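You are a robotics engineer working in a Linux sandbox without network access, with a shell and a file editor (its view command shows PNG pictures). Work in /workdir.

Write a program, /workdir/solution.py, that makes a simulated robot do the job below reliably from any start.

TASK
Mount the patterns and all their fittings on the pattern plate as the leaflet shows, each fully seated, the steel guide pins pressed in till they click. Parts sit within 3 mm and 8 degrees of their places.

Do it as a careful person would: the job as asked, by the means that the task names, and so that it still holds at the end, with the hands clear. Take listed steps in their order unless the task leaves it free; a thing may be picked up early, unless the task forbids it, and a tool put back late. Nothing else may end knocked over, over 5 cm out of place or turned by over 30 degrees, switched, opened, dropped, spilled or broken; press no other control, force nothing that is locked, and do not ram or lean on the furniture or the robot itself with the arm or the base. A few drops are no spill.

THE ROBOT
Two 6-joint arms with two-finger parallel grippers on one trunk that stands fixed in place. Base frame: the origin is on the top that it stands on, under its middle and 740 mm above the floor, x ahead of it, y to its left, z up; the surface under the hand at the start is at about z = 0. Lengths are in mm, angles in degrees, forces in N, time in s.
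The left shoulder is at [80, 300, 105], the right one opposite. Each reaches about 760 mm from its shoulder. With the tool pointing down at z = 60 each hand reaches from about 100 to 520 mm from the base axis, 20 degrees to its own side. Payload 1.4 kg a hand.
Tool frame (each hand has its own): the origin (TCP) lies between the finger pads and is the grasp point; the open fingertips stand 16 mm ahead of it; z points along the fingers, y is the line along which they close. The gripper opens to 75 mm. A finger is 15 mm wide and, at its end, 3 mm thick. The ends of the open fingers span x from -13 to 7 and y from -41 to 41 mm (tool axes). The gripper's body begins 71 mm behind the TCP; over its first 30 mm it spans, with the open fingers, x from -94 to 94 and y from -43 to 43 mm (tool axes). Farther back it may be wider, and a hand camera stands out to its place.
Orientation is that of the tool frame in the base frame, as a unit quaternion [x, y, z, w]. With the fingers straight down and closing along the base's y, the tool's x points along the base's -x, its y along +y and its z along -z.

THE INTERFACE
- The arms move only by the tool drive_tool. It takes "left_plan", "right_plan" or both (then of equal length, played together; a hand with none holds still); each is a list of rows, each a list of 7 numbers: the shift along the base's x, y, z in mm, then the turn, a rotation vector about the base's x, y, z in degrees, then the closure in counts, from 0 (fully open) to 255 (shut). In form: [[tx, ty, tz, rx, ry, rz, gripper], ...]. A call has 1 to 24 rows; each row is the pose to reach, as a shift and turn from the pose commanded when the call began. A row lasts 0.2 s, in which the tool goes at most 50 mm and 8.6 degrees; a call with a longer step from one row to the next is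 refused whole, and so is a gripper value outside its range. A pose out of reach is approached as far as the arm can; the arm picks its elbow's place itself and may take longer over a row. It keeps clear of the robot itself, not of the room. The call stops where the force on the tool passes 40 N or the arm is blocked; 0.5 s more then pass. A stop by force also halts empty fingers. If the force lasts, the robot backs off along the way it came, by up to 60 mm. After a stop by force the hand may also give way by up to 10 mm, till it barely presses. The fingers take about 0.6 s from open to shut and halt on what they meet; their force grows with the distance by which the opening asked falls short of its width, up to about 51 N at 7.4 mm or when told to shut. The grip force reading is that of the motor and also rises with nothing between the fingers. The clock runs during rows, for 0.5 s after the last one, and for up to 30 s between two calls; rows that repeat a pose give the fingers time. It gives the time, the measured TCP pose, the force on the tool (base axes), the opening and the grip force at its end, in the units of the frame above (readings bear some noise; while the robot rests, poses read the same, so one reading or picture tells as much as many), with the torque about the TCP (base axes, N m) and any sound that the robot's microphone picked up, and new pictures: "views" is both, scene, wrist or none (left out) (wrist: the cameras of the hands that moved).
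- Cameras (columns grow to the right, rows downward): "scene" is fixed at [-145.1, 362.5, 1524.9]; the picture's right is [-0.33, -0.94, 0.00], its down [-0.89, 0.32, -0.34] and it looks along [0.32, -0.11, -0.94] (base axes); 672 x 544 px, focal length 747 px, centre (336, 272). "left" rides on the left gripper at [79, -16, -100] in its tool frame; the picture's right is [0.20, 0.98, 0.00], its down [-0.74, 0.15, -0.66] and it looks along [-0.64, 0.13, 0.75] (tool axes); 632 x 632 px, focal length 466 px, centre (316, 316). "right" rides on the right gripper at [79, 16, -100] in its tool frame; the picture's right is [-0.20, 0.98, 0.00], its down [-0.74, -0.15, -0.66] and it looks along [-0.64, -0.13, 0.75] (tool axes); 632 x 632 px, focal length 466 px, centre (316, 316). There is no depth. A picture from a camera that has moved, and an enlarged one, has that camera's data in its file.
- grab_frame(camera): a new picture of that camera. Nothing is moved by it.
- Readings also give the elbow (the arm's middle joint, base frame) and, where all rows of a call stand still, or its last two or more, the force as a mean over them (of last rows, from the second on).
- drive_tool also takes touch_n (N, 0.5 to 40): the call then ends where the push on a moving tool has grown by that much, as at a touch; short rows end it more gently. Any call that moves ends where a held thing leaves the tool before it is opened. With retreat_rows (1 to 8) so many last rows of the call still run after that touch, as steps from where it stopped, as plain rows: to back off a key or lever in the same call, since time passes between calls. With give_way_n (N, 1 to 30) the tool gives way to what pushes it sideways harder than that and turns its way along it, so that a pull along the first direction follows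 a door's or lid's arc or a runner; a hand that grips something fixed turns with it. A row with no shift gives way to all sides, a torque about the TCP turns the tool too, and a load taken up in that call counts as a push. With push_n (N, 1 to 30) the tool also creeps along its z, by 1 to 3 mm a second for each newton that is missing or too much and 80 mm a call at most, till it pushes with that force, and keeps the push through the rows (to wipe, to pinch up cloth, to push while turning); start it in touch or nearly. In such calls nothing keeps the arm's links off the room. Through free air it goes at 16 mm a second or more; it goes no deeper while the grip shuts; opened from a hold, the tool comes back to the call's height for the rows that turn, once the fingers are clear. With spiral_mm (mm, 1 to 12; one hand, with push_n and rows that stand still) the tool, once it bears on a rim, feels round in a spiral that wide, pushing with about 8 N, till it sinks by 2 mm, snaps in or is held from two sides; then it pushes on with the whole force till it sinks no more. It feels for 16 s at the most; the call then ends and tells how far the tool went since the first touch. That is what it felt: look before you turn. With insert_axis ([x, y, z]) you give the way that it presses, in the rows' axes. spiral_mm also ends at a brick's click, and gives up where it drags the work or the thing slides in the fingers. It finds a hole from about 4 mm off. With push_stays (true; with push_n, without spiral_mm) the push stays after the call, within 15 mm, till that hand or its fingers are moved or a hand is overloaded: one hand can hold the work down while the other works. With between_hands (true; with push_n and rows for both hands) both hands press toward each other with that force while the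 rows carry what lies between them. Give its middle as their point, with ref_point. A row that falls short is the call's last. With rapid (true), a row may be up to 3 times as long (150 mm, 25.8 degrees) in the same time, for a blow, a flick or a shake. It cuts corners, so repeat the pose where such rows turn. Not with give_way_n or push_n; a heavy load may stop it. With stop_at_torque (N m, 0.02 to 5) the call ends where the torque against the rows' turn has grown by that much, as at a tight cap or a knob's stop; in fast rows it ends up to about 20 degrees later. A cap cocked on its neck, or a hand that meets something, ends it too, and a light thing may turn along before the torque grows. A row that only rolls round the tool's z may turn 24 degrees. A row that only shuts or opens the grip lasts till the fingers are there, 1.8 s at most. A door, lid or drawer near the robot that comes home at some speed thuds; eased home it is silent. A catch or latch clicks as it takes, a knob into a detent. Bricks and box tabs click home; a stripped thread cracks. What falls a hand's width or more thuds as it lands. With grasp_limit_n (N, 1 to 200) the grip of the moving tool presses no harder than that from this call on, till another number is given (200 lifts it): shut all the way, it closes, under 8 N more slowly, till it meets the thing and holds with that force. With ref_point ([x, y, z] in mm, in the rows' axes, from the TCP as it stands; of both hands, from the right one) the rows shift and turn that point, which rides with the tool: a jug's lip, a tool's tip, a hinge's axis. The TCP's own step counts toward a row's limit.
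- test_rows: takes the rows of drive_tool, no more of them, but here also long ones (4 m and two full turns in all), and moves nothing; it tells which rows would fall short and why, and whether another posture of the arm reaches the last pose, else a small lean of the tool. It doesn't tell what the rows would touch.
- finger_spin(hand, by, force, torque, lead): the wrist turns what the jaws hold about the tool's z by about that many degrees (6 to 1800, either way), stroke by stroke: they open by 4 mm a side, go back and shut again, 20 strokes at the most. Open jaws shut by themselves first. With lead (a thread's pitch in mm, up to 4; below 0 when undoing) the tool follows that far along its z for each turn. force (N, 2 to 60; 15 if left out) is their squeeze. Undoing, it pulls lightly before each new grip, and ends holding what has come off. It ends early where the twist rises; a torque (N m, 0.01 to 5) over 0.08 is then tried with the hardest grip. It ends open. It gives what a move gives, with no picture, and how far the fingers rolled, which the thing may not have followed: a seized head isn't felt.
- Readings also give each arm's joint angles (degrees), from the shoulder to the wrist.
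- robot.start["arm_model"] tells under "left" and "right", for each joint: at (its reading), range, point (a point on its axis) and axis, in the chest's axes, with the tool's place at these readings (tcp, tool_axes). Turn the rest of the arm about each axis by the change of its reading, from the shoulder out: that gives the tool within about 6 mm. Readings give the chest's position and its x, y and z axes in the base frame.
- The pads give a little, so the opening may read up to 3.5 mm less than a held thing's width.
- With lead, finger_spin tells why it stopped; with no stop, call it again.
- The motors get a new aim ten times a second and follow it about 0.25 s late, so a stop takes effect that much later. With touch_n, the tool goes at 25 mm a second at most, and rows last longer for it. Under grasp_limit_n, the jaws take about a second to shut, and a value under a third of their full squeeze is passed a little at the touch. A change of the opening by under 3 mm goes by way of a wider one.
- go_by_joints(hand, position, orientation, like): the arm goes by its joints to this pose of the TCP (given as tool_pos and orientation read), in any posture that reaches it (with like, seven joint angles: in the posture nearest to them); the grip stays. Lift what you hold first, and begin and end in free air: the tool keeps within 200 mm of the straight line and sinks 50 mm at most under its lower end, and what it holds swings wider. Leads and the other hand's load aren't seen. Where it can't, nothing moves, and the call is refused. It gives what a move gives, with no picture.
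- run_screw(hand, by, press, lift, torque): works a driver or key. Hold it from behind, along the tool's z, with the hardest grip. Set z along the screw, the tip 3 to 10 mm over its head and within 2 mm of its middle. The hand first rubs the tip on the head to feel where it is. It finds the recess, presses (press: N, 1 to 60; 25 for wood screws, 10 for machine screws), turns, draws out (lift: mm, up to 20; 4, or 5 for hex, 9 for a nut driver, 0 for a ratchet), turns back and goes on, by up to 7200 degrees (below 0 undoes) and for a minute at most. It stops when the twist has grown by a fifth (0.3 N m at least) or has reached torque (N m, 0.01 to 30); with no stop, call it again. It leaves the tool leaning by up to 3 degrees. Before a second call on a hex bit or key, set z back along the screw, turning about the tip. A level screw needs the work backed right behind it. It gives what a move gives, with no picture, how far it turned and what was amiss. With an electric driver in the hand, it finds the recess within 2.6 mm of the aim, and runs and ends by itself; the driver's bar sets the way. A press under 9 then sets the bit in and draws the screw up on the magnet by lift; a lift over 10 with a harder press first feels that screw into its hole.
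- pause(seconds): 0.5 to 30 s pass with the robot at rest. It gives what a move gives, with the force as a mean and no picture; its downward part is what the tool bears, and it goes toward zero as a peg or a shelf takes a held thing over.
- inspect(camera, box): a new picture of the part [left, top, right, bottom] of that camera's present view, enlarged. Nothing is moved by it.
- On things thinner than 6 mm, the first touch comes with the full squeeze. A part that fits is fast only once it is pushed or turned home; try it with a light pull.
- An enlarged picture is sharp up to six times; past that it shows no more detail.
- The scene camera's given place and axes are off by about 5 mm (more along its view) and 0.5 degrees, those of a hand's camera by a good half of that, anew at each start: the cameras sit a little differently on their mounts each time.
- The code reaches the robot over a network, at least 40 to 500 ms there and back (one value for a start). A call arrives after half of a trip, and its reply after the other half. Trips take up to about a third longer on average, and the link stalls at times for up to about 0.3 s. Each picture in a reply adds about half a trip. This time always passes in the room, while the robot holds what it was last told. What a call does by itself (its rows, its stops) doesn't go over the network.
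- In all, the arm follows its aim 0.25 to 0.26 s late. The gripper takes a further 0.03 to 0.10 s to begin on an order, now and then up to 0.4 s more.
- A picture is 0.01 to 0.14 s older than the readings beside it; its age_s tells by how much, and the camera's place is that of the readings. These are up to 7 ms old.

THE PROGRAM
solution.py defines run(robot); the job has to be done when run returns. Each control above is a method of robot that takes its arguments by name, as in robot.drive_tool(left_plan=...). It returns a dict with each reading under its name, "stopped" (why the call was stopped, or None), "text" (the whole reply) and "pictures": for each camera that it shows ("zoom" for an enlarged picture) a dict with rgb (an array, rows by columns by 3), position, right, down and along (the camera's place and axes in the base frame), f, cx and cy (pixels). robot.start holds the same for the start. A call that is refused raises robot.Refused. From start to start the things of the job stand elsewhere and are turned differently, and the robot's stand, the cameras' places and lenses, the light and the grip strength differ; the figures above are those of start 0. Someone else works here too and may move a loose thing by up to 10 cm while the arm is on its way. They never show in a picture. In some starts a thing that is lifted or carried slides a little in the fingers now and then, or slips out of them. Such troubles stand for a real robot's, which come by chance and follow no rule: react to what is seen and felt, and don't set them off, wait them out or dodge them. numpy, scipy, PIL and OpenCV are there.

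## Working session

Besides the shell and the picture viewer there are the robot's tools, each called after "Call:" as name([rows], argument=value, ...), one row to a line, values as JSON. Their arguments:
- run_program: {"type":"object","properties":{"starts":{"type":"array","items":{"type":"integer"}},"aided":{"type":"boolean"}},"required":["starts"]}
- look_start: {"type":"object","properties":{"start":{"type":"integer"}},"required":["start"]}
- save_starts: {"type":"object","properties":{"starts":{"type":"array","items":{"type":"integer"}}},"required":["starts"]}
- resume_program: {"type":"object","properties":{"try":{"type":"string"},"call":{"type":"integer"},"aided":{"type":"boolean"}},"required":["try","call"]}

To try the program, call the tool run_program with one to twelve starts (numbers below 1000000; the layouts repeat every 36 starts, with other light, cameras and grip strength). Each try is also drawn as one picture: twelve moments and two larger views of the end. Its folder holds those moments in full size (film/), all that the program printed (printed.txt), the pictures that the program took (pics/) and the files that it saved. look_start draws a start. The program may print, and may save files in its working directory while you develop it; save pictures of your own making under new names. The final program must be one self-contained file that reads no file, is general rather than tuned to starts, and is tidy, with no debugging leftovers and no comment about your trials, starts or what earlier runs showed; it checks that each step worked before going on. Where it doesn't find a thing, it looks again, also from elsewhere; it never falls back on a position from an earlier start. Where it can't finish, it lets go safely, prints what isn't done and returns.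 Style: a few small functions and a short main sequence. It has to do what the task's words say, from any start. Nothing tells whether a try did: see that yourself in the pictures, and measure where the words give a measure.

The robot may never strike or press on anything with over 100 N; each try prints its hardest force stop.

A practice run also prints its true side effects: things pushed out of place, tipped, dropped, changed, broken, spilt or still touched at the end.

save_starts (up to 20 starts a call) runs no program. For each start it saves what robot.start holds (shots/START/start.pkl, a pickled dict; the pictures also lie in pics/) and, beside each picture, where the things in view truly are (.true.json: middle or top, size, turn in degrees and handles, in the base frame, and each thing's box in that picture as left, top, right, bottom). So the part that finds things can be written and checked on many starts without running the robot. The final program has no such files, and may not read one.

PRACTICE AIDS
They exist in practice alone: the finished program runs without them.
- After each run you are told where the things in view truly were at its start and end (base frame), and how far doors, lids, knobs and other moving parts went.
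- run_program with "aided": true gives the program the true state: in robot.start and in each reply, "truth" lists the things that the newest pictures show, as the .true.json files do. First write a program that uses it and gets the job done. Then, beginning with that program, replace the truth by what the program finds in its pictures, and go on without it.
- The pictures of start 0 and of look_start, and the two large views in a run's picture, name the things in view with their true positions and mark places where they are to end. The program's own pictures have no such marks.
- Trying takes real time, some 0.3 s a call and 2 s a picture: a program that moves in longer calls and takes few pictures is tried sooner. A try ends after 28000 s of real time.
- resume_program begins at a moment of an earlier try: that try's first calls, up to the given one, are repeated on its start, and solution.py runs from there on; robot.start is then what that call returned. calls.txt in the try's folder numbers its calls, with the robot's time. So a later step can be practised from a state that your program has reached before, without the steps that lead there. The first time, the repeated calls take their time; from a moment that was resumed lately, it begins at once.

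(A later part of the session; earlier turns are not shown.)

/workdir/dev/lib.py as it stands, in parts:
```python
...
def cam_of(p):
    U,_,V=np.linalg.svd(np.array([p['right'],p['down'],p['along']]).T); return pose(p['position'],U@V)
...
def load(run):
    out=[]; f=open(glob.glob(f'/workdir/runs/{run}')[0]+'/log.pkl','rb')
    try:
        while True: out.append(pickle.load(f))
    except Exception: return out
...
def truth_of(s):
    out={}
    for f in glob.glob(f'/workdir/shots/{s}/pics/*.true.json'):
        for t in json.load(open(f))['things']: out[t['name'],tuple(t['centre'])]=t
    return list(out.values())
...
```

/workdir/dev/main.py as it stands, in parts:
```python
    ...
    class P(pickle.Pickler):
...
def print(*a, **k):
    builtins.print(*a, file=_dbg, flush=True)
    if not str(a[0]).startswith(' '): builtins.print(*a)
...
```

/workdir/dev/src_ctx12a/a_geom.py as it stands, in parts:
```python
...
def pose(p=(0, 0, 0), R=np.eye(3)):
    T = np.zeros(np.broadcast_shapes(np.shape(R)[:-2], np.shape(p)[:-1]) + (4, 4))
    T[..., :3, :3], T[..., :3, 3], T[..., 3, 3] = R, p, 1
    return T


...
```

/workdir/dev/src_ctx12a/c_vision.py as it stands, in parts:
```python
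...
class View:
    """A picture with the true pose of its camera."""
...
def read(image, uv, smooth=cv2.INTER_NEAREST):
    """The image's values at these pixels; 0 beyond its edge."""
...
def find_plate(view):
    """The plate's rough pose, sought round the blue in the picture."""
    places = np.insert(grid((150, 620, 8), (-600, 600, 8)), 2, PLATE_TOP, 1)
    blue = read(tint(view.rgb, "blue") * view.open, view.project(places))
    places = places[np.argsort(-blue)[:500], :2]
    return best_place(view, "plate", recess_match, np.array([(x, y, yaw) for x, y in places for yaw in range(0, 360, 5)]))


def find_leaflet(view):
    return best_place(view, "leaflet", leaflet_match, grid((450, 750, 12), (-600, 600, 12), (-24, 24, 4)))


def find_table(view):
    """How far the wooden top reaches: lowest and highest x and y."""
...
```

```bash
cd /workdir && cat src/c_vision.py
```

```text
# ------------------------------------------------------------------ vision


def tint(rgb, colour):
    """How strongly pixels show a colour: about 0 for the table, 1 or more for a part."""
    r, g, b = np.moveaxis(np.log(rgb + 8), -1, 0)
    if colour == "red":
        return (r - g - 0.3) / 0.6
    if colour == "yellow":
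        return (g - b - 0.3) / 0.7
    if colour == "blue":
        return (b - r + 0.1) / 0.5
    if colour == "green":
        return (g - r + 0.1) / 0.7
    if colour == "black":
        return -r
    if colour == "wood":
        return 2 * r - b
    return g + (b - r)


class View:
    """A picture with the true pose of its camera."""

    def __init__(self, picture, camera):
        self.rgb = cv2.GaussianBlur(picture["rgb"].astype(np.float32), (0, 0), 0.7)
        self.focal, self.centre = picture["f"], np.array([picture["cx"], picture["cy"]]) - 0.5
        self.camera = camera
        self.open = np.ones(self.rgb.shape[:2], np.uint8)

    def local(self, points):
        return (points - self.camera[:3, 3]) @ self.camera[:3, :3]

    def pixels(self, local):
        return self.centre + self.focal * local[..., :2] / np.maximum(local[..., 2:], 5)

    def project(self, points):
        return self.pixels(self.local(points))

    def ground(self, uv, z):
        """Where the rays of these pixels meet the level z."""
        rays = np.insert((np.asarray(uv) - self.centre) / self.focal, 2, 1, -1) @ self.camera[:3, :3].T
        return self.camera[:3, 3] + rays * (z - self.camera[Z, 3]) / np.minimum(rays[..., 2:], -1e-3)

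    def paint(self, image, solids, value, margin=0):
        for solid in solids:
            local = self.local(solid.reshape(-1, 3))
            ahead, behind = local[local[:, Z] > 20], local[local[:, Z] <= 20, None]
            if len(ahead):
                cut = ahead + (behind - ahead) * (20 - ahead[:, Z:]) / (behind - ahead)[..., Z:]
                uv = self.pixels(np.vstack([ahead, *cut])).clip(-8000, 8000)
                corners = np.round(uv[hull(uv)] * 4).astype(np.int32)
                cv2.fillConvexPoly(image, corners, value, shift=2)
                if margin:
                    cv2.polylines(image, [corners], True, value, 2 * margin, shift=2)
        return image


def read(image, uv, smooth=cv2.INTER_NEAREST):
    """The image's values at these pixels; 0 beyond its edge."""
    count = uv.size // 2
    table = np.zeros((1 + count // 256, 256, 2), np.float32)
    table.reshape(-1, 2)[:count] = uv.reshape(-1, 2)
    values = cv2.remap(image, table, None, smooth).reshape((-1,) + image.shape[2:])
    return values[:count].reshape(uv.shape[:-1] + image.shape[2:])


@dataclass
class Edges:
    points: np.ndarray  # in the thing's own frame
    outward: np.ndarray  # in the picture
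    coloured: np.ndarray  # whether the thing's colour ends there


def part_edges(view, thing):
    """A thing's silhouette and its bore, without the rims of tops that are seen so flat that they mirror."""
    shape, eye = thing.shape, (inv(thing.pose) @ view.camera)[:3, 3]
    curves = shape.solids + ([circle(shape.hole[0], 0, shape.hole[2], shape.hole[1] - 0.5)] if shape.hole else [])
    pixels = [view.project(apply(thing.pose, curve)) for curve in curves]
    orders = [hull(uv) for uv in pixels]
    polygons = [uv[order] for uv, order in zip(pixels, orders)]
    rows = []
    for k, polygon in enumerate(polygons):
        side, share = along(polygon, np.clip(np.ptp(polygon, axis=0).max() / 30, 1.5, 4))
        solid = k < len(shape.solids)
        free = np.ones(len(side), bool)
        for j in range(len(shape.solids) * solid):
            free &= (j == k) | (outside(polygons[j], between(polygon, side, share)) > 1)
        coloured = solid and shape.colour != "steel" and (k == 0 or shape.hole is not None or shape.symmetry > 0)
        points = between(curves[k][orders[k]], side, share)
        steepness = (eye - points)[:, Z] / norm(eye - points, axis=1)
        free &= (abs(steepness - 0.22) > 0.22) | (points[:, Z] < curves[k][:, Z].max() - 1.6)
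        rows.append(np.c_[points, normals(polygon)[side], np.full(len(side), coloured)][free])
    rows = np.vstack(rows)
    rows = rows[apply(thing.pose, rows[:, :3])[:, Z] > thing.floor]
    return Edges(rows[:, :3], rows[:, 3:5], rows[:, 5] > 0)


def plate_edges(view, plate):
    """The recess and the rim of the plate's top."""
    points, outward = np.vstack([RECESS_EDGE, PLATE_RIM[::2]]), np.vstack([RECESS_OUTWARD, PLATE_OUTWARD[::2]])
    tangent = view.project(apply(plate.pose, points + outward @ rot(Z, 90))) - view.project(apply(plate.pose, points))
    tangent /= norm(tangent, axis=1, keepdims=True) + 1e-9
    return Edges(points, np.c_[tangent[:, Y], -tangent[:, X]], np.arange(len(points)) < len(RECESS_EDGE))


def edge_offsets(view, uv, edges, colour, reach):
    """How far outward the picture's edge lies from each pixel, and whether there is one."""
    steps = np.arange(-reach - 3, reach + 3.1, 0.5)
    profile = read(view.rgb, uv[:, None] + edges.outward[:, None] * steps[:, None], cv2.INTER_LINEAR)
    light = (profile + 30) ** 2.3
    slope = 43 * norm(np.gradient(light, axis=1), axis=2) / light.mean((1, 2))[:, None]
    shade = tint(profile, colour)
    ends = np.clip((np.roll(shade, 5, 1) - np.roll(shade, -5, 1)) / 0.4, 0, 1)
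    peak = (slope >= np.roll(slope, 1, 1)) & (slope >= np.roll(slope, -1, 1)) & (abs(steps) <= reach)
    worth = peak * np.minimum(slope, 4) * np.where(edges.coloured[:, None], ends, 1)
    best = (worth * np.exp(-(steps / reach) ** 2)).argmax(1).clip(1, len(steps) - 2)
    before, at, after = (slope[np.arange(len(uv)), best + k] for k in (-1, 0, 1))
    offset = steps[best] + 0.5 * np.clip((before - after) / (2 * (before - 2 * at + after) - 1e-6), -1, 1)
    return offset, worth[np.arange(len(uv)), best] > 1


def unhidden(view, thing, others):
    """A map of where a thing's outline is hidden (0), has its own colour behind it (1), or stands out (2)."""
    others, mask = [t for t in others if t is not thing], 2 * view.open
    view.paint(mask, [solid for t in others if t.shape.colour == thing.shape.colour for solid in t.solids], 1)
    points = np.vstack([view.camera[:3, 3], np.maximum(thing.corners, (-np.inf, -np.inf, thing.floor))])
    for other in others:
        local = np.insert(apply(inv(other.pose), points), 3, 1, 1)
        view.paint(mask, [solid for solid, faces in zip(other.solids, other.shape.faces) if (local @ faces.T).min(0).max() < -2], 0)
    return cv2.erode(mask * view.open, np.ones((5, 5)), borderValue=0)


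def edge_pulls(view, thing, visible, reach, axes):
    """For each visible point of a thing's outline: how a move of the thing shifts it, and where the edge lies."""
    if thing.kind != "plate" and view.local(thing.corners)[:, Z].min() < 25:
        return np.zeros((0, 10))
    edges = (plate_edges if thing.kind == "plate" else part_edges)(view, thing)
    points = apply(thing.pose, edges.points)
    if not len(points):
        return np.zeros((0, 10))
    uv, local = view.project(points), view.local(points)
    sight = read(visible, uv)
    edges.coloured &= sight == 2
    offset, found = edge_offsets(view, uv, edges, "blue" if thing.kind == "plate" else thing.shape.colour, reach)
    counted = edges.coloured | (thing.shape.colour == "steel")
    pull = np.c_[edges.outward, -(edges.outward * local[:, :2]).sum(1) / local[:, Z]] * view.focal / local[:, 2:]
    pull = pull @ view.camera[:3, :3].T @ axes[:3, :3]
    rows = np.c_[pull, np.radians(np.cross(apply(inv(axes), points), pull)), offset, found & (counted | (reach < 6)),
                 counted, np.maximum(1, 0.5 * view.focal / local[:, Z])]
    return rows[(sight > 0) & (local[:, Z] > 30)]


@dataclass
class Fit:
    move: np.ndarray
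    count: int  # points of the outline that lie on an edge in the picture
    misses: int  # points that should do so, but don't
    spread: np.ndarray  # covariance of shift and turn

    @property
    def share(self):
        return self.count / max(self.count + self.misses, 1)


def fit(view, things, sigma, reach, axes=None, others=()):
    """The move that puts the outlines of some things, together, onto the edges in the picture.

    sigma tells how far they may be off, as shift and turn in the frame `axes`.
    """
    axes = pose(things[0].middle) if axes is None else axes
    masks = [unhidden(view, thing, others) for thing in things]
    prior, moved, move = np.diag(1 / np.square(sigma, dtype=float)), np.zeros(6), np.eye(4)
    for reach in [*np.geomspace(reach, 2, 2 + int(np.log2(reach))), 2]:
        rows = np.vstack([edge_pulls(view, replace(t, pose=move @ t.pose), m, reach, axes) for t, m in zip(things, masks)])
        if len(rows) < 8:
            return Fit(np.eye(4), 0, 0, inv(prior))
        J, (offset, found, counted, tolerance) = rows[:, :6], rows[:, 6:].T
        step = np.zeros(6)
        for scale in np.maximum(reach / np.array([1, 2, 3, 4, 4]), 0.6):
            weight = found / (1 + ((offset - J @ step) / scale) ** 2) ** 2 / (2 * scale) ** 2
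            information = J.T @ (J * weight[:, None]) + prior
            step = np.linalg.solve(information, J.T @ (weight * offset) - prior @ moved)
        moved += step
        move = axes @ twist(moved) @ inv(axes)
    on_edge = found * (abs(offset - J @ step) < tolerance)
    return Fit(move, int(on_edge @ counted), int((1 - on_edge) @ counted), inv(information))


def best_fit(view, thing, starts, sigma, reach, axes=None, others=()):
    """The best of the fits of a thing that begin with one of some moves; of like ones the first."""
    others, fits = [t for t in others if t is not thing], []
    for start in starts:
        found = fit(view, [replace(thing, pose=start @ thing.pose)], sigma, reach, axes, others)
        fits.append(replace(found, move=found.move @ start))
    return fits[np.argmax([f.share * min(f.count / 40, 1) - 0.03 * (k > 0) for k, f in enumerate(fits)])]


def sight_shifts(view, thing, nearer, higher=()):
    """Shifts that bring a thing nearer to the camera, and others that raise it across the line of sight."""
    ray = view.camera[:3, 3] - thing.middle
    ray /= norm(ray)
    return pose(np.vstack([np.outer(nearer, ray), np.outer(higher, (0, 0, 1) - ray[Z] * ray)]))


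def contrast(view, image, poses, inner, outer):
    """For each pose, by how much the image is higher at the inner points than at the outer ones."""
    scores = []
    for chunk in np.array_split(poses, 1 + len(poses) // 2000):
        within, beyond = (view.project(apply(chunk, points)) for points in (inner, outer))
        steps = (read(image, within) - read(image, beyond)).clip(-0.6, 0.6)
        scores.append((steps * read(view.open, within) * read(view.open, beyond)).mean(1))
    return np.concatenate(scores)


def recess_match(view, poses):
    blue = cv2.GaussianBlur(tint(view.rgb, "blue").clip(0, 1), (0, 0), 2)
    return contrast(view, blue, poses, *((RECESS_EDGE + RECESS_OUTWARD * d)[::4] for d in (-5, 6)))


def leaflet_match(view, poses):
    slope = pose(R=rot(Y, -60.8))
    edge, outward = rectangle_edge(150, 0, 300, 420, 0, 30)
    return contrast(view, tint(view.rgb, "white"), poses, *(apply(slope, edge + outward * d) for d in (-9, 9)))


def grid(*ranges):
    """All combinations of values from the ranges, each given as first, last and step."""
    return np.stack(np.meshgrid(*[np.arange(a, b + step / 2, step) for a, b, step in ranges]), -1).reshape(-1, len(ranges))


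def best_place(view, kind, match, guesses):
    """The thing at the best of some guesses (x, y, turn), refined."""
    for finer in (np.zeros((1, 3)), grid((-14, 14, 2), (-14, 14, 2), (-4, 4, 1))):
        guesses = guesses + finer
        poses = pose(np.insert(guesses[:, :2], 2, 0, 1), rot(Z, guesses[:, 2]))
        scores = match(view, poses)
        guesses = guesses[[scores.argmax()]]
    return Thing(kind, poses[scores.argmax()], score=scores.max())


def find_plate(view):
    """The plate's rough pose, sought round the blue in the picture."""
    places = np.insert(grid((150, 620, 8), (-600, 600, 8)), 2, PLATE_TOP, 1)
    blue = read(tint(view.rgb, "blue") * view.open, view.project(places))
    places = places[np.argsort(-blue)[:500], :2]
    return best_place(view, "plate", recess_match, np.array([(x, y, yaw) for x, y in places for yaw in range(0, 360, 5)]))


def find_leaflet(view):
    return best_place(view, "leaflet", leaflet_match, grid((450, 750, 12), (-600, 600, 12), (-24, 24, 4)))


def find_table(view):
    """How far the wooden top reaches: lowest and highest x and y."""
    xs, ys = np.arange(-400, 1300, 10), np.arange(-1400, 1400, 10)
    uv = view.project(np.stack(np.broadcast_arrays(xs[:, None], ys, 0), -1))
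    chroma = np.diff(np.log(read(view.rgb, uv) + 8), axis=2)
    near = chroma[(xs > 0) & (xs < 500)][:, abs(ys) < 400].reshape(-1, 2)
    wood = norm(chroma - np.median(near[near.sum(1) < -0.25], 0), axis=2) < 0.11
    wood = cv2.morphologyEx(wood.astype(np.uint8), cv2.MORPH_OPEN, np.ones((3, 3)))
    spans = [values[wood.sum(axis) > 18] for values, axis in ((xs, 1), (ys, 0))]
    return np.array([max(np.split(span, 1 + np.flatnonzero(np.diff(span) > 250)), key=len)[[0, -1]] for span in spans]).T
```

```bash
cd /workdir && cat src/j_main.py && ls shots && cat build.sh dev/run1.py dev/d.sh
```

```text
# -------------------------------------------------------------------- task

PATIENCE = 6  # how often the same thing may go wrong with one part
LONG_ENOUGH = 3900  # seconds after which nothing is tried a second time
PIN_HOLDERS = [("core print", ("flange pattern", "wheel pattern", "lever pattern")), ("sprue pin", ("sprue base",)),
               ("riser pin", ("runner bar",)), ("guide pin", ("bush",))]


def seats(bench):
    """The leaflet's steps in their order: a kind of part, what takes it, and its pose there."""
    for kind, x, y, turn in RECESSES:
        yield kind, bench.plate, bench.plate.pose @ flat(x, y, RECESS_FLOOR, turn)
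    for kind, holders in PIN_HOLDERS:
        for holder in [thing for thing in bench.mounted if thing.kind in holders]:
            x, z, _ = holder.shape.hole
            yield kind, holder, holder.pose @ flat(x, 0, z - SHAPES[kind].peg)


def filled(bench, kind, goal):
    return any(thing.kind == kind and norm(gap(thing.pose, goal)[:3]) < 10 for thing in bench.mounted)


def put_aside(bench, arm):
    """Set the held thing down on a free part of the table: upright if the hand can, else nearly so, or for a pin lying."""
    thing, room = arm.held, bench.room(arm, arm.held)
    targets = waypoints(bench, thing, arm.tool(), [arm], [arm], 400)
    turned = pose(R=pointing(*RANDOM.uniform((0, -45), (360, 50), (len(targets), 2)).T) @ arm.hold[:3, :3])
    turned = turned[np.argsort(abs(turned[:, Z, Z]) if thing.shape.peg else -turned[:, Z, Z])]
    turned[:, :3, 3] = targets[:, :3, 3] * (1, 1, 0) - apply(turned, thing.shape.corners).min(1) * (0, 0, 1)
    targets = np.vstack([targets, turned])
    low, high = (arm.joints(arm.above(targets @ inv(arm.hold), height), 6) for height in (6, HOVER))
    free = room.admits(arm, low + 0 * high, arm.width + SPARE, 8, rise=0)
    if not free.any():
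        raise Failure("there is no place to set it down")
    set_down(bench, arm, targets[free.argmax()])


def free_hands(bench):
    """Get both hands empty and clear of everything."""
    for arm in bench.arms:
        if arm.held and arm.width < 6:
            bench.forget(arm.held, arm.tool()[:3, 3])
            arm.held = None
        if not arm.held and arm.opening < arm.width + 6:
            arm.grip(min(arm.width + SPARE, WIDE_OPEN))
        if arm.held or arm.tool()[Z, 3] < 100:
            arm.withdraw()
        if arm.held:
            put_aside(bench, arm)
        elif arm.opening < WIDE_OPEN and fold(arm.q) < SAFE_FOLD and bench.room(arm).admits(arm, arm.q[None], WIDE_OPEN, 6):
            arm.grip(WIDE_OPEN)


def moves(bench, kind, goal, things):
    """Things and moves for them: each on its way to the goal, or else just pinched; at last their neighbours out of the way."""
    for thing in things:
        if thing.kind == kind:
            yield thing, plan(bench, thing, goal)
        yield thing, plan_aside(bench, thing, pinches(thing))
    for thing, other in sorted(product(things, bench.loose()), key=lambda pair: norm(pair[0].middle - pair[1].middle)):
        if other not in things and norm(thing.middle - other.middle) < 150:
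            yield other, plan_aside(bench, other, grasps(other.kind))


def choose(bench, kind, goal):
    """The nearest loose part that is of this kind or lies in the way and that a hand can take, and its next move."""
    distances = {thing: norm(thing.middle - goal[:3, 3]) for thing in bench.loose()}
    things = [t for t in sorted(distances, key=distances.get) if t.kind == kind or (distances[t] < 50 and bench.level(t.middle))]
    for thing, move in moves(bench, kind, goal, things):
        if move.cost < np.inf:
            return thing, move
    for thing in things:
        bench.forget(thing, thing.middle)
    raise Failure("no hand can take it" if things else "it is nowhere to be seen")


def catch_up(bench, kind, goal):
    """Look for the parts that have strayed; one of this kind that proves to be in its seat stays there."""
    while bench.last_seen:
        search(bench, *bench.last_seen.popitem())
    if not any(thing.kind == kind for thing in bench.loose()):
        search(bench, kind)
    for thing in bench.loose():
        places = apply(goal, thing.shape.corners)
        if thing.kind == kind and norm(thing.corners[:, None] - places, axis=2).min(1).max() < 7:
            found, thing.pose, thing.floor = thing.pose, goal, goal[Z, 3] + seat_depth(thing) + 1.5
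            arm = min(bench.arms, key=lambda arm: arm.strain(thing.middle))
            if seated(bench, thing, close_views(bench, arm, thing), 2):
                bench.mounted.append(thing)
            else:
                thing.pose = found


def advance(bench, kind, holder, goal):
    """Make one move with a part of this kind: into its seat, or to where it can be taken anew."""
    thing, move = choose(bench, kind, goal)
    G = move.grasp; TT = thing.pose if move.target is None else move.target; print(f"  {thing.kind} {thing.middle.round()} up {thing.pose[Z, Z]:.1f} {move.arm.name} c{move.cost:.1f} w{G.width} tilt {np.degrees(np.arcsin(-(TT @ G.hold)[Z, X])):.0f} pad {apply(G.hold, [PAD])[0].round()} final {move.final} {TT[:2, 3].round()} call {bench.robot.n} q {move.arm.joints(thing.pose @ G.tool, -90).round()}")  #DBG
    arm = move.arm
    arm.shunned.append(arm.joints(thing.pose @ move.grasp.tool, -90))
    take(bench, thing, move)
    if move.target is None:
        put_aside(bench, arm)
        return bench.forget(thing, thing.middle)
    arm.shunned[-1] = arm.joints(move.target @ move.grasp.tool, -90)
    if move.final:
        mount(bench, move, holder)
    else:
        set_down(bench, arm, move.target)
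    arm.shunned.pop()


def fit_part(bench, kind, holder, goal):
    """Bring a part of this kind to its seat, trying again in other ways when something goes wrong."""
    troubles = Counter()
    for arm in bench.arms:
        arm.shunned = []
    for _ in range(20):
        try:
            bench.unseen = []
            free_hands(bench)
            catch_up(bench, kind, goal)
            if not filled(bench, kind, goal):
                advance(bench, kind, holder, goal)
        except Failure as failure:
            print("FAILURE", bench.robot.n, kind, failure)  #DBG
            troubles[str(failure)] += 1
        if filled(bench, kind, goal):
            return
        if max(troubles.values(), default=0) > PATIENCE * (bench.clock() < LONG_ENOUGH):
            break
    print(f"A {kind} could not be mounted: {'; '.join(troubles) or 'it stayed out of reach'}.")


def inspect_work(bench):
    """Look at all mounted parts once more; those that have left their seats count as missing."""
    parts = [thing for thing in bench.mounted if thing.kind in WANTED]
    for arm in bench.arms:
        own = [t for t in parts if norm(t.middle - arm.foot[:3, 3]) < norm(t.middle - bench.other(arm).foot[:3, 3])]
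        views = sweep(bench, arm, np.array([t.middle for t in own]), 2, limit=4) if own else []
        for thing in own:
            clear = [view for view in views if showing(view, thing, bench.things) > 0.3]
            if not seated(bench, thing, chain(clear, close_views(bench, arm, thing))):
                print("UNSEATED", bench.robot.n, thing.kind, thing.middle)  #DBG
                bench.mounted.remove(thing)
                bench.forget(thing, thing.middle)


def finish(bench):
    """Leave both hands empty and clear of the work."""
    for _ in range(4):
        try:
            free_hands(bench)
            for arm in bench.arms:
                bench.park(arm)
            return
        except Failure as failure:
            print(f"The hands are not yet clear: {failure}.")


def assemble(bench):
    """Fill the empty seats in the leaflet's order, then check them all."""
    for kind, holder, goal in seats(bench):
        if not filled(bench, kind, goal):
            fit_part(bench, kind, holder, goal)
    finish(bench)
    inspect_work(bench)


def run(robot):
    bench = Bench(robot)
    for _ in range(3):
        try:
            if not bench.mounted:
                survey(bench)
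            if bench.lacking() and bench.clock() < LONG_ENOUGH:
                assemble(bench)
        except Exception as error:  # whatever it was, the work goes on from what is known, and the hands end clear
            print(f"The work was interrupted: {error}.")
    finish(bench)
    print("Not mounted: " + ", ".join(bench.lacking().elements()) if bench.lacking() else "All parts are mounted.")
0
1
10
11
12
13
14
15
16
17
18
19
2
20
21
22
23
3
4
5
6
7
8
9
#!/bin/bash
# build.sh            final;   build.sh dev/run1.py [snapshot file]   dev
cd /workdir
if [ $# = 0 ]; then cat src/*.py | grep -v '#DBG' > solution.py
else cat src/*.py dev/tap.py dev/main.py $1 > solution.py
  if [ -n "$2" ]; then n=$(basename $2 .pkl | sed 's/snap_//'); echo "RESUME = ($n, '$(base64 -w0 $2)')" >> solution.py; fi
fi
python3 -c "import ast;ast.parse(open('solution.py').read())" && wc -l solution.py
def run(robot):
    b, k0 = begin(robot)
    for again in range(2):
        for k, (kind, holder, goal) in enumerate(seats(b)):
            if not filled(b, kind, goal):
                if not any(a.held for a in b.arms): snapshot(b, k)
                if k >= LAST: return
                fit_part(b, kind, holder, goal)
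                if not filled(b, kind, goal) and STOP: return finish(b)
        finish(b)
        snapshot(b, 19)
        inspect_work(b)
        lacking = WANTED - Counter(thing.kind for thing in b.mounted)
        if not lacking or b.clock() > LONG_ENOUGH: break
    finish(b)
    import time
    print("DONE", dict(lacking), "cpu", round(time.process_time()))
LAST, STOP = 19, False
#!/bin/bash
# d.sh [run]  short debug log
r=${1:-$(ls -d /workdir/runs/* | tail -1)}; [ -d $r ] || r=/workdir/runs/$r
grep -v 'settle\|    held\|    plate' $r/dbg.txt | cut -c1-175
```

Call:
save_starts(starts=[56,92,128,164,200,37,38,39,40,41,43,44,45,46,47,48,49,50,51,52])

```text
shots/56: start.pkl, pics/000_scene.true.json, pics/000_right.true.json, pics/000_left.true.json
shots/92: start.pkl, pics/000_scene.true.json, pics/000_right.true.json, pics/000_left.true.json
shots/128: start.pkl, pics/000_scene.true.json, pics/000_right.true.json, pics/000_left.true.json
shots/164: start.pkl, pics/000_scene.true.json, pics/000_right.true.json, pics/000_left.true.json
shots/200: start.pkl, pics/000_scene.true.json, pics/000_right.true.json, pics/000_left.true.json
shots/37: start.pkl, pics/000_scene.true.json, pics/000_right.true.json, pics/000_left.true.json
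shots/38: start.pkl, pics/000_scene.true.json, pics/000_right.true.json, pics/000_left.true.json
shots/39: start.pkl, pics/000_scene.true.json, pics/000_right.true.json, pics/000_left.true.json
shots/40: start.pkl, pics/000_scene.true.json, pics/000_right.true.json, pics/000_left.true.json
shots/41: start.pkl, pics/000_scene.true.json, pics/000_right.true.json, pics/000_left.true.json
shots/43: start.pkl, pics/000_scene.true.json, pics/000_right.true.json, pics/000_left.true.json
shots/44: start.pkl, pics/000_scene.true.json, pics/000_right.true.json, pics/000_left.true.json
shots/45: start.pkl, pics/000_scene.true.json, pics/000_right.true.json, pics/000_left.true.json
shots/46: start.pkl, pics/000_scene.true.json, pics/000_right.true.json, pics/000_left.true.json
shots/47: start.pkl, pics/000_scene.true.json, pics/000_right.true.json, pics/000_left.true.json
shots/48: start.pkl, pics/000_scene.true.json, pics/000_right.true.json, pics/000_left.true.json
shots/49: start.pkl, pics/000_scene.true.json, pics/000_right.true.json, pics/000_left.true.json
shots/50: start.pkl, pics/000_scene.true.json, pics/000_right.true.json, pics/000_left.true.json
shots/51: start.pkl, pics/000_scene.true.json, pics/000_right.true.json, pics/000_left.true.json
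shots/52: start.pkl, pics/000_scene.true.json, pics/000_right.true.json, pics/000_left.true.json
```

```bash
cd /workdir && ls runs | tail -50 | tr '\n' ' ' && cat > /tmp/cams.py <<'E'
exec(open('/workdir/dev/lib.py').read())
for s in sorted(map(int,os.listdir('shots'))):
    st=pickle.load(open(f'shots/{s}/start.pkl','rb')); p=st['pictures']['scene']
    T=truth_of(s); pl=[t for t in T if 'plate' in t['name']]
    v=View(p,cam_of(p)); t0=time.time(); P=find_plate(v); 
    print(s,s%36,np.round(p['position']),np.round(p['along'],2),round(p['f']),'| plate',[ (np.round(t['centre'][:2]),t.get('turn')) for t in pl][:1],'found',P.pose[:2,3],round(np.degrees(np.arctan2(P.pose[1,0],P.pose[0,0]))),round(float(P.score),2),'table',find_table(v).ravel(),'leaf',find_leaflet(v).pose[:2,3], round(float(find_leaflet(v).score),2),[np.round(t['centre'][:2]) for t in T if 'leaf' in t['name']][:1])
E
python3 /tmp/cams.py
```

```text
037_start20 037_start22 037_start6 037_start8 038_start10 038_start12 038_start13 038_start20 038_start22 038_start3 038_start6 038_start8 039_start10 039_start14 039_start15 039_start16 039_start20 039_start21 039_start23 039_start9 040_start0 041_start11 041_start13 041_start17 041_start18 041_start19 041_start20 041_start22 041_start23 042_start0 043_start13 043_start20 043_start24 043_start25 043_start26 043_start27 043_start28 043_start29 044_start13 044_start27 044_start30 044_start31 044_start32 044_start33 044_start34 044_start35 045_start42 045_start56 045_start58 045_start67 0 0 [-145.  362. 1525.] [ 0.32 -0.11 -0.94] 747 | plate [] found [358. 130.] -90 0.46 table [ -60 -540  830  810] leaf [592. 122.] 0.42 []
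1 1 [ -452. -1107.  1541.] [ 0.4   0.48 -0.78] 747 | plate [] found [358. -74.] -90 0.3 table [ -70 -760  840  600] leaf [ 598. -112.] 0.47 []
2 2 [ -78. -442.  990.] [ 0.26  0.38 -0.89] 515 | plate [] found [346. 114.] -91 0.41 table [ -70 -560  810  790] leaf [568.  96.] 0.47 []
3 3 [-350. -475.  609.] [ 0.58  0.63 -0.52] 500 | plate [] found [292. 270.] -90 0.43 table [-130 -410  750  940] leaf [542. 276.] 0.38 []
4 4 [-295.  876. 1373.] [ 0.39 -0.44 -0.81] 669 | plate [] found [368. 356.] 87 0.08 table [ -70 -490  840  880] leaf [614. 190.] 0.42 []
5 5 [-203. -370. 1298.] [ 0.38  0.34 -0.86] 747 | plate [] found [358. 170.] -90 0.58 table [ -60 -510  840  850] leaf [612. 188.] 0.41 []
6 6 [ -206. -1274.  1464.] [ 0.27  0.59 -0.76] 747 | plate [] found [ 346. -250.] -91 0.16 table [ -70 -770  820  580] leaf [602. -40.] 0.42 []
7 7 [-223. -693. 1150.] [ 0.36  0.6  -0.72] 747 | plate [] found [350. 326.] -90 0.5 table [ -70 -360  830 1010] leaf [610. 342.] 0.38 []
8 8 [-277.  698. 1285.] [ 0.44 -0.42 -0.79] 738 | plate [] found [350.   2.] -90 0.37 table [ -70 -680  830  680] leaf [602. -56.] 0.35 []
9 9 [-300. -495. 1304.] [ 0.44  0.33 -0.83] 747 | plate [] found [354. 124.] -90 0.49 table [ -70 -550  830  800] leaf [608. 100.] 0.41 []
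10 10 [-270.   54. 1546.] [ 0.38  0.08 -0.92] 747 | plate [] found [354. 228.] -91 0.43 table [ -70 -440  840  910] leaf [568. 234.] 0.44 []
11 11 [-341.  587.  935.] [ 0.61 -0.32 -0.73] 642 | plate [] found [358. 320.] 90 0.13 table [ -70 -520  830  820] leaf [558. 138.] 0.32 []
12 12 [  -8.  488. 1007.] [ 0.29 -0.42 -0.86] 560 | plate [] found [344. -90.] -90 0.44 table [ -70 -770  820  590] leaf [560. -94.] 0.4 []
13 13 [   7.  229. 1221.] [ 0.24 -0.03 -0.97] 596 | plate [] found [346. 222.] -89 0.34 table [ -70 -450  820  890] leaf [550. 352.] 0.45 []
14 14 [-148.  265. 1142.] [ 0.41 -0.1  -0.91] 580 | plate [] found [356. 128.] -90 0.52 table [ -60 -520  830  800] leaf [592.  94.] 0.38 []
15 15 [-194.  361. 1492.] [ 0.3  -0.09 -0.95] 700 | plate [] found [356. 218.] -90 0.25 table [ -60 -460  830  890] leaf [590. 318.] 0.43 []
16 16 [-210. -438. 1313.] [ 0.33  0.42 -0.85] 747 | plate [] found [344. 210.] -90 0.57 table [ -70 -460  820  880] leaf [612. 270.] 0.42 []
17 17 [  19.  510. 1153.] [ 0.25 -0.27 -0.93] 575 | plate [] found [354. 370.] 92 0.17 table [ -70 -470  830  890] leaf [626. 224.] 0.37 []
18 18 [-217. -682. 1176.] [ 0.31  0.58 -0.76] 747 | plate [] found [344. 222.] -90 0.52 table [ -70 -460  820  900] leaf [604. 256.] 0.45 []
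19 19 [-131.  250. 1526.] [ 0.3   0.01 -0.95] 704 | plate [] found [344. 228.] -89 0.27 table [ -80 -450  820  910] leaf [542. 316.] 0.48 []
20 20 [-257.  824. 1320.] [ 0.33 -0.45 -0.83] 703 | plate [] found [246. 104.] -90 0.33 table [-170 -580  720  780] leaf [500. 176.] 0.33 []
21 21 [-107. -890.  815.] [ 0.34  0.64 -0.69] 584 | plate [] found [346. -74.] -90 0.27 table [ -70 -760  820  600] leaf [ 582. -138.] 0.3 []
22 22 [-22. 421. 980.] [ 0.33 -0.53 -0.78] 554 | plate [] found [ 348. -184.] -90 0.4 table [ -70 -870  830  460] leaf [ 610. -140.] 0.39 []
23 23 [ 107.   61. 1185.] [ 0.22  0.17 -0.96] 510 | plate [] found [346. 324.] -90 0.26 table [ -70 -350  820 1000] leaf [616. 276.] 0.43 []
37 1 [   20. -1306.   950.] [ 0.18  0.79 -0.59] 747 | plate [] found [348. -84.] -91 0.18 table [ -70 -750  830  590] leaf [ 594. -116.] 0.52 []
38 2 [-139.  411. 1452.] [ 0.25 -0.25 -0.93] 675 | plate [] found [366. 116.] -90 0.41 table [ -60 -560  850  800] leaf [598.  94.] 0.41 []
39 3 [ -38. -489.  853.] [ 0.27  0.62 -0.74] 563 | plate [] found [318. 284.] -90 0.48 table [-100 -390  800  960] leaf [568. 292.] 0.34 []
40 4 [-194. -570.  786.] [ 0.44  0.62 -0.65] 725 | plate [] found [358. 218.] -91 0.47 table [ -70 -370  840  910] leaf [608. 212.] 0.42 []
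41 5 [-372. -483.  409.] [ 0.73  0.61 -0.31] 572 | plate [] found [332. 162.] -90 0.33 table [ -70 -410  780  810] leaf [592. 190.] 0.41 []
43 7 [-189. -571. 1269.] [ 0.33  0.52 -0.79] 747 | plate [] found [352. 328.] -90 0.51 table [ -70 -350  830 1010] leaf [610. 338.] 0.35 []
44 8 [-265.  642.  846.] [ 0.56 -0.48 -0.67] 616 | plate [] found [348.   6.] -89 0.3 table [ -70 -680  830  690] leaf [604. -72.] 0.28 []
45 9 [ -70. -468.  984.] [ 0.31  0.45 -0.84] 579 | plate [] found [356. 108.] -90 0.51 table [ -60 -560  830  780] leaf [602.  82.] 0.45 []
46 10 [  33.  153. 1280.] [ 0.17  0.02 -0.98] 634 | plate [] found [350. 224.] -90 0.26 table [ -70 -450  820  900] leaf [562. 218.] 0.37 []
47 11 [-383.  702. 1307.] [ 0.5  -0.33 -0.8 ] 747 | plate [] found [350.   2.] -89 0.13 table [ -70 -510  830  840] leaf [578. 132.] 0.38 []
48 12 [   6.  501. 1003.] [ 0.28 -0.42 -0.86] 559 | plate [] found [356. -80.] -90 0.5 table [ -60 -750  830  590] leaf [576. -76.] 0.42 []
49 13 [ -51.  144. 1198.] [ 0.3   0.02 -0.96] 602 | plate [] found [352. 232.] -90 0.39 table [ -60 -440  830  910] leaf [560. 358.] 0.44 []
50 14 [ -85.  443. 1502.] [ 0.31 -0.19 -0.93] 747 | plate [] found [376. 120.] -90 0.36 table [ -40 -550  860  800] leaf [614.  84.] 0.37 []
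51 15 [ -49.  335. 1540.] [ 0.2  -0.07 -0.98] 660 | plate [] found [352. 228.] -90 0.29 table [ -70 -450  830  900] leaf [588. 328.] 0.42 []
52 16 [ -27.   97. 1185.] [ 0.25  0.06 -0.97] 568 | plate [] found [338. 220.] -90 0.43 table [ -80 -450  810  890] leaf [594. 280.] 0.39 []
56 20 [ -496. -1550.   537.] [ 0.39  0.89 -0.23] 747 | plate [] found [460. -34.] 56 0.15 table [-170 -610  730  780] leaf [548. 216.] 0.27 []
92 20 [-136.  542. 1492.] [ 0.26 -0.28 -0.92] 628 | plate [] found [250. 138.] -90 0.34 table [-170 -530  730  820] leaf [520. 206.] 0.39 []
128 20 [ -14. -937.  357.] [ 0.22  0.93 -0.29] 596 | plate [] found [244. 110.] -90 0.19 table [-170 -570  690  770] leaf [522. 206.] 0.32 []
164 20 [-390.  699. 1333.] [ 0.42 -0.37 -0.83] 676 | plate [] found [262. 130.] -90 0.29 table [-160 -540  750  810] leaf [548. 198.] 0.35 []
200 20 [-111.  387. 1541.] [ 0.23 -0.19 -0.95] 658 | plate [] found [260. 132.] -90 0.28 table [-160 -540  740  810] leaf [524. 206.] 0.43 []
```

Call:
save_starts(starts=[53,54,55,57,59,60,61,62,63,64,65,66,68,69,70,71,72,73,74,75])

```text
shots/53: start.pkl, pics/000_scene.true.json, pics/000_right.true.json, pics/000_left.true.json
shots/54: start.pkl, pics/000_scene.true.json, pics/000_right.true.json, pics/000_left.true.json
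shots/55: start.pkl, pics/000_scene.true.json, pics/000_right.true.json, pics/000_left.true.json
shots/57: start.pkl, pics/000_scene.true.json, pics/000_right.true.json, pics/000_left.true.json
shots/59: start.pkl, pics/000_scene.true.json, pics/000_right.true.json, pics/000_left.true.json
shots/60: start.pkl, pics/000_scene.true.json, pics/000_right.true.json, pics/000_left.true.json
shots/61: start.pkl, pics/000_scene.true.json, pics/000_right.true.json, pics/000_left.true.json
shots/62: start.pkl, pics/000_scene.true.json, pics/000_right.true.json, pics/000_left.true.json
shots/63: start.pkl, pics/000_scene.true.json, pics/000_right.true.json, pics/000_left.true.json
shots/64: start.pkl, pics/000_scene.true.json, pics/000_right.true.json, pics/000_left.true.json
shots/65: start.pkl, pics/000_scene.true.json, pics/000_right.true.json, pics/000_left.true.json
shots/66: start.pkl, pics/000_scene.true.json, pics/000_right.true.json, pics/000_left.true.json
shots/68: start.pkl, pics/000_scene.true.json, pics/000_right.true.json, pics/000_left.true.json
shots/69: start.pkl, pics/000_scene.true.json, pics/000_right.true.json, pics/000_left.true.json
shots/70: start.pkl, pics/000_scene.true.json, pics/000_right.true.json, pics/000_left.true.json
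shots/71: start.pkl, pics/000_scene.true.json, pics/000_right.true.json, pics/000_left.true.json
shots/72: start.pkl, pics/000_scene.true.json, pics/000_right.true.json, pics/000_left.true.json
shots/73: start.pkl, pics/000_scene.true.json, pics/000_right.true.json, pics/000_left.true.json
shots/74: start.pkl, pics/000_scene.true.json, pics/000_right.true.json, pics/000_left.true.json
shots/75: start.pkl, pics/000_scene.true.json, pics/000_right.true.json, pics/000_left.true.json
```

Call:
save_starts(starts=[76,77,78,79,80,81,82,83,84,85,86,87,88,89,90,91,93,94,95,96])

```text
shots/76: start.pkl, pics/000_scene.true.json, pics/000_right.true.json, pics/000_left.true.json
shots/77: start.pkl, pics/000_scene.true.json, pics/000_right.true.json, pics/000_left.true.json
shots/78: start.pkl, pics/000_scene.true.json, pics/000_right.true.json, pics/000_left.true.json
shots/79: start.pkl, pics/000_scene.true.json, pics/000_right.true.json, pics/000_left.true.json
shots/80: start.pkl, pics/000_scene.true.json, pics/000_right.true.json, pics/000_left.true.json
shots/81: start.pkl, pics/000_scene.true.json, pics/000_right.true.json, pics/000_left.true.json
shots/82: start.pkl, pics/000_scene.true.json, pics/000_right.true.json, pics/000_left.true.json
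shots/83: start.pkl, pics/000_scene.true.json, pics/000_right.true.json, pics/000_left.true.json
shots/84: start.pkl, pics/000_scene.true.json, pics/000_right.true.json, pics/000_left.true.json
shots/85: start.pkl, pics/000_scene.true.json, pics/000_right.true.json, pics/000_left.true.json
shots/86: start.pkl, pics/000_scene.true.json, pics/000_right.true.json, pics/000_left.true.json
shots/87: start.pkl, pics/000_scene.true.json, pics/000_right.true.json, pics/000_left.true.json
shots/88: start.pkl, pics/000_scene.true.json, pics/000_right.true.json, pics/000_left.true.json
shots/89: start.pkl, pics/000_scene.true.json, pics/000_right.true.json, pics/000_left.true.json
shots/90: start.pkl, pics/000_scene.true.json, pics/000_right.true.json, pics/000_left.true.json
shots/91: start.pkl, pics/000_scene.true.json, pics/000_right.true.json, pics/000_left.true.json
shots/93: start.pkl, pics/000_scene.true.json, pics/000_right.true.json, pics/000_left.true.json
shots/94: start.pkl, pics/000_scene.true.json, pics/000_right.true.json, pics/000_left.true.json
shots/95: start.pkl, pics/000_scene.true.json, pics/000_right.true.json, pics/000_left.true.json
shots/96: start.pkl, pics/000_scene.true.json, pics/000_right.true.json, pics/000_left.true.json
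```

Call:
save_starts(starts=[97,98,99,100,101,102,103,104,105,106,107,108,109,110,111,112,113,114,115,116])

```text
shots/97: start.pkl, pics/000_scene.true.json, pics/000_right.true.json, pics/000_left.true.json
shots/98: start.pkl, pics/000_scene.true.json, pics/000_right.true.json, pics/000_left.true.json
shots/99: start.pkl, pics/000_scene.true.json, pics/000_right.true.json, pics/000_left.true.json
shots/100: start.pkl, pics/000_scene.true.json, pics/000_right.true.json, pics/000_left.true.json
shots/101: start.pkl, pics/000_scene.true.json, pics/000_right.true.json, pics/000_left.true.json
shots/102: start.pkl, pics/000_scene.true.json, pics/000_right.true.json, pics/000_left.true.json
shots/103: start.pkl, pics/000_scene.true.json, pics/000_right.true.json, pics/000_left.true.json
shots/104: start.pkl, pics/000_scene.true.json, pics/000_right.true.json, pics/000_left.true.json
shots/105: start.pkl, pics/000_scene.true.json, pics/000_right.true.json, pics/000_left.true.json
shots/106: start.pkl, pics/000_scene.true.json, pics/000_right.true.json, pics/000_left.true.json
shots/107: start.pkl, pics/000_scene.true.json, pics/000_right.true.json, pics/000_left.true.json
shots/108: start.pkl, pics/000_scene.true.json, pics/000_right.true.json, pics/000_left.true.json
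shots/109: start.pkl, pics/000_scene.true.json, pics/000_right.true.json, pics/000_left.true.json
shots/110: start.pkl, pics/000_scene.true.json, pics/000_right.true.json, pics/000_left.true.json
shots/111: start.pkl, pics/000_scene.true.json, pics/000_right.true.json, pics/000_left.true.json
shots/112: start.pkl, pics/000_scene.true.json, pics/000_right.true.json, pics/000_left.true.json
shots/113: start.pkl, pics/000_scene.true.json, pics/000_right.true.json, pics/000_left.true.json
shots/114: start.pkl, pics/000_scene.true.json, pics/000_right.true.json, pics/000_left.true.json
shots/115: start.pkl, pics/000_scene.true.json, pics/000_right.true.json, pics/000_left.true.json
shots/116: start.pkl, pics/000_scene.true.json, pics/000_right.true.json, pics/000_left.true.json
```

```bash
cd /workdir && python3 -c "
import json
d=json.load(open('shots/56/pics/000_scene.true.json'))
print(d.keys())
for t in d['things']: print(t['name'],t['centre'],t.get('size'))
"; grep -n -i 'leaflet' src/*.py
```

```text
dict_keys(['time_s', 'things'])
flange pattern [166.0, 450.0, 17.0] [96.0, 52.0, 34.0]
wheel pattern [438.0, 293.0, 16.0] [56.0, 56.0, 31.0]
bearing pattern [-34.0, 212.0, 25.0] [92.0, 36.0, 50.0]
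lever pattern [470.0, 502.0, 16.0] [89.0, 44.0, 31.0]
sprue base [560.0, -136.0, 13.0] [46.0, 46.0, 25.0]
runner bar [29.0, 499.0, 12.0] [141.0, 34.0, 23.0]
runner bar [370.0, 582.0, 12.0] [141.0, 34.0, 23.0]
gate block [445.0, -72.0, 9.0] [18.0, 26.0, 18.0]
gate block [363.0, -437.0, 9.0] [18.0, 26.0, 18.0]
gate block [227.0, -167.0, 9.0] [18.0, 26.0, 18.0]
gate block [412.0, 40.0, 9.0] [18.0, 26.0, 18.0]
core print [339.0, -369.0, 16.0] [23.0, 23.0, 31.0]
core print [242.0, -123.0, 16.0] [23.0, 23.0, 31.0]
riser pin [462.0, -13.0, 31.0] [30.0, 30.0, 62.0]
riser pin [-19.0, -259.0, 31.0] [30.0, 30.0, 62.0]
sprue pin [369.0, -153.0, 41.0] [27.0, 27.0, 81.0]
src/a_geom.py:1:"""Mount the patterns and their fittings on the pattern plate, in the leaflet's order.
src/b_shapes.py:103:    "leaflet": Shape("white", [np.array([(147 * s, y, 263 * s) for s in (k / 20, (k + 1) / 20) for y in (-210, 210)])
src/b_shapes.py:108:# Where the parts of leaflet steps 2 to 4 lie on the plate: x, y and turn.
src/c_vision.py:223:def leaflet_match(view, poses):
src/c_vision.py:252:def find_leaflet(view):
src/c_vision.py:253:    return best_place(view, "leaflet", leaflet_match, grid((450, 750, 12), (-600, 600, 12), (-24, 24, 4)))
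src/f_survey.py:44:        self.table, self.leaflet = find_table(first), find_leaflet(first)
src/f_survey.py:91:        return Room(MAST + FEET + SOLES + self.walls() + self.leaflet.solids + self.unseen + standing, idle)
src/g_find.py:107:        taken = covered(view, known + [bench.leaflet])
src/g_find.py:159:    view.paint(plain, bench.leaflet.solids + MAST + [apply(bench.plate.pose, LETTERING)], 0, 12)
src/g_find.py:290:    leaflet, views = inv(plate.pose) @ bench.leaflet.pose, []
src/g_find.py:293:        bench.leaflet.pose = plate.pose @ leaflet
src/j_main.py:12:    """The leaflet's steps in their order: a kind of part, what takes it, and its pose there."""
src/j_main.py:163:    """Fill the empty seats in the leaflet's order, then check them all."""
```

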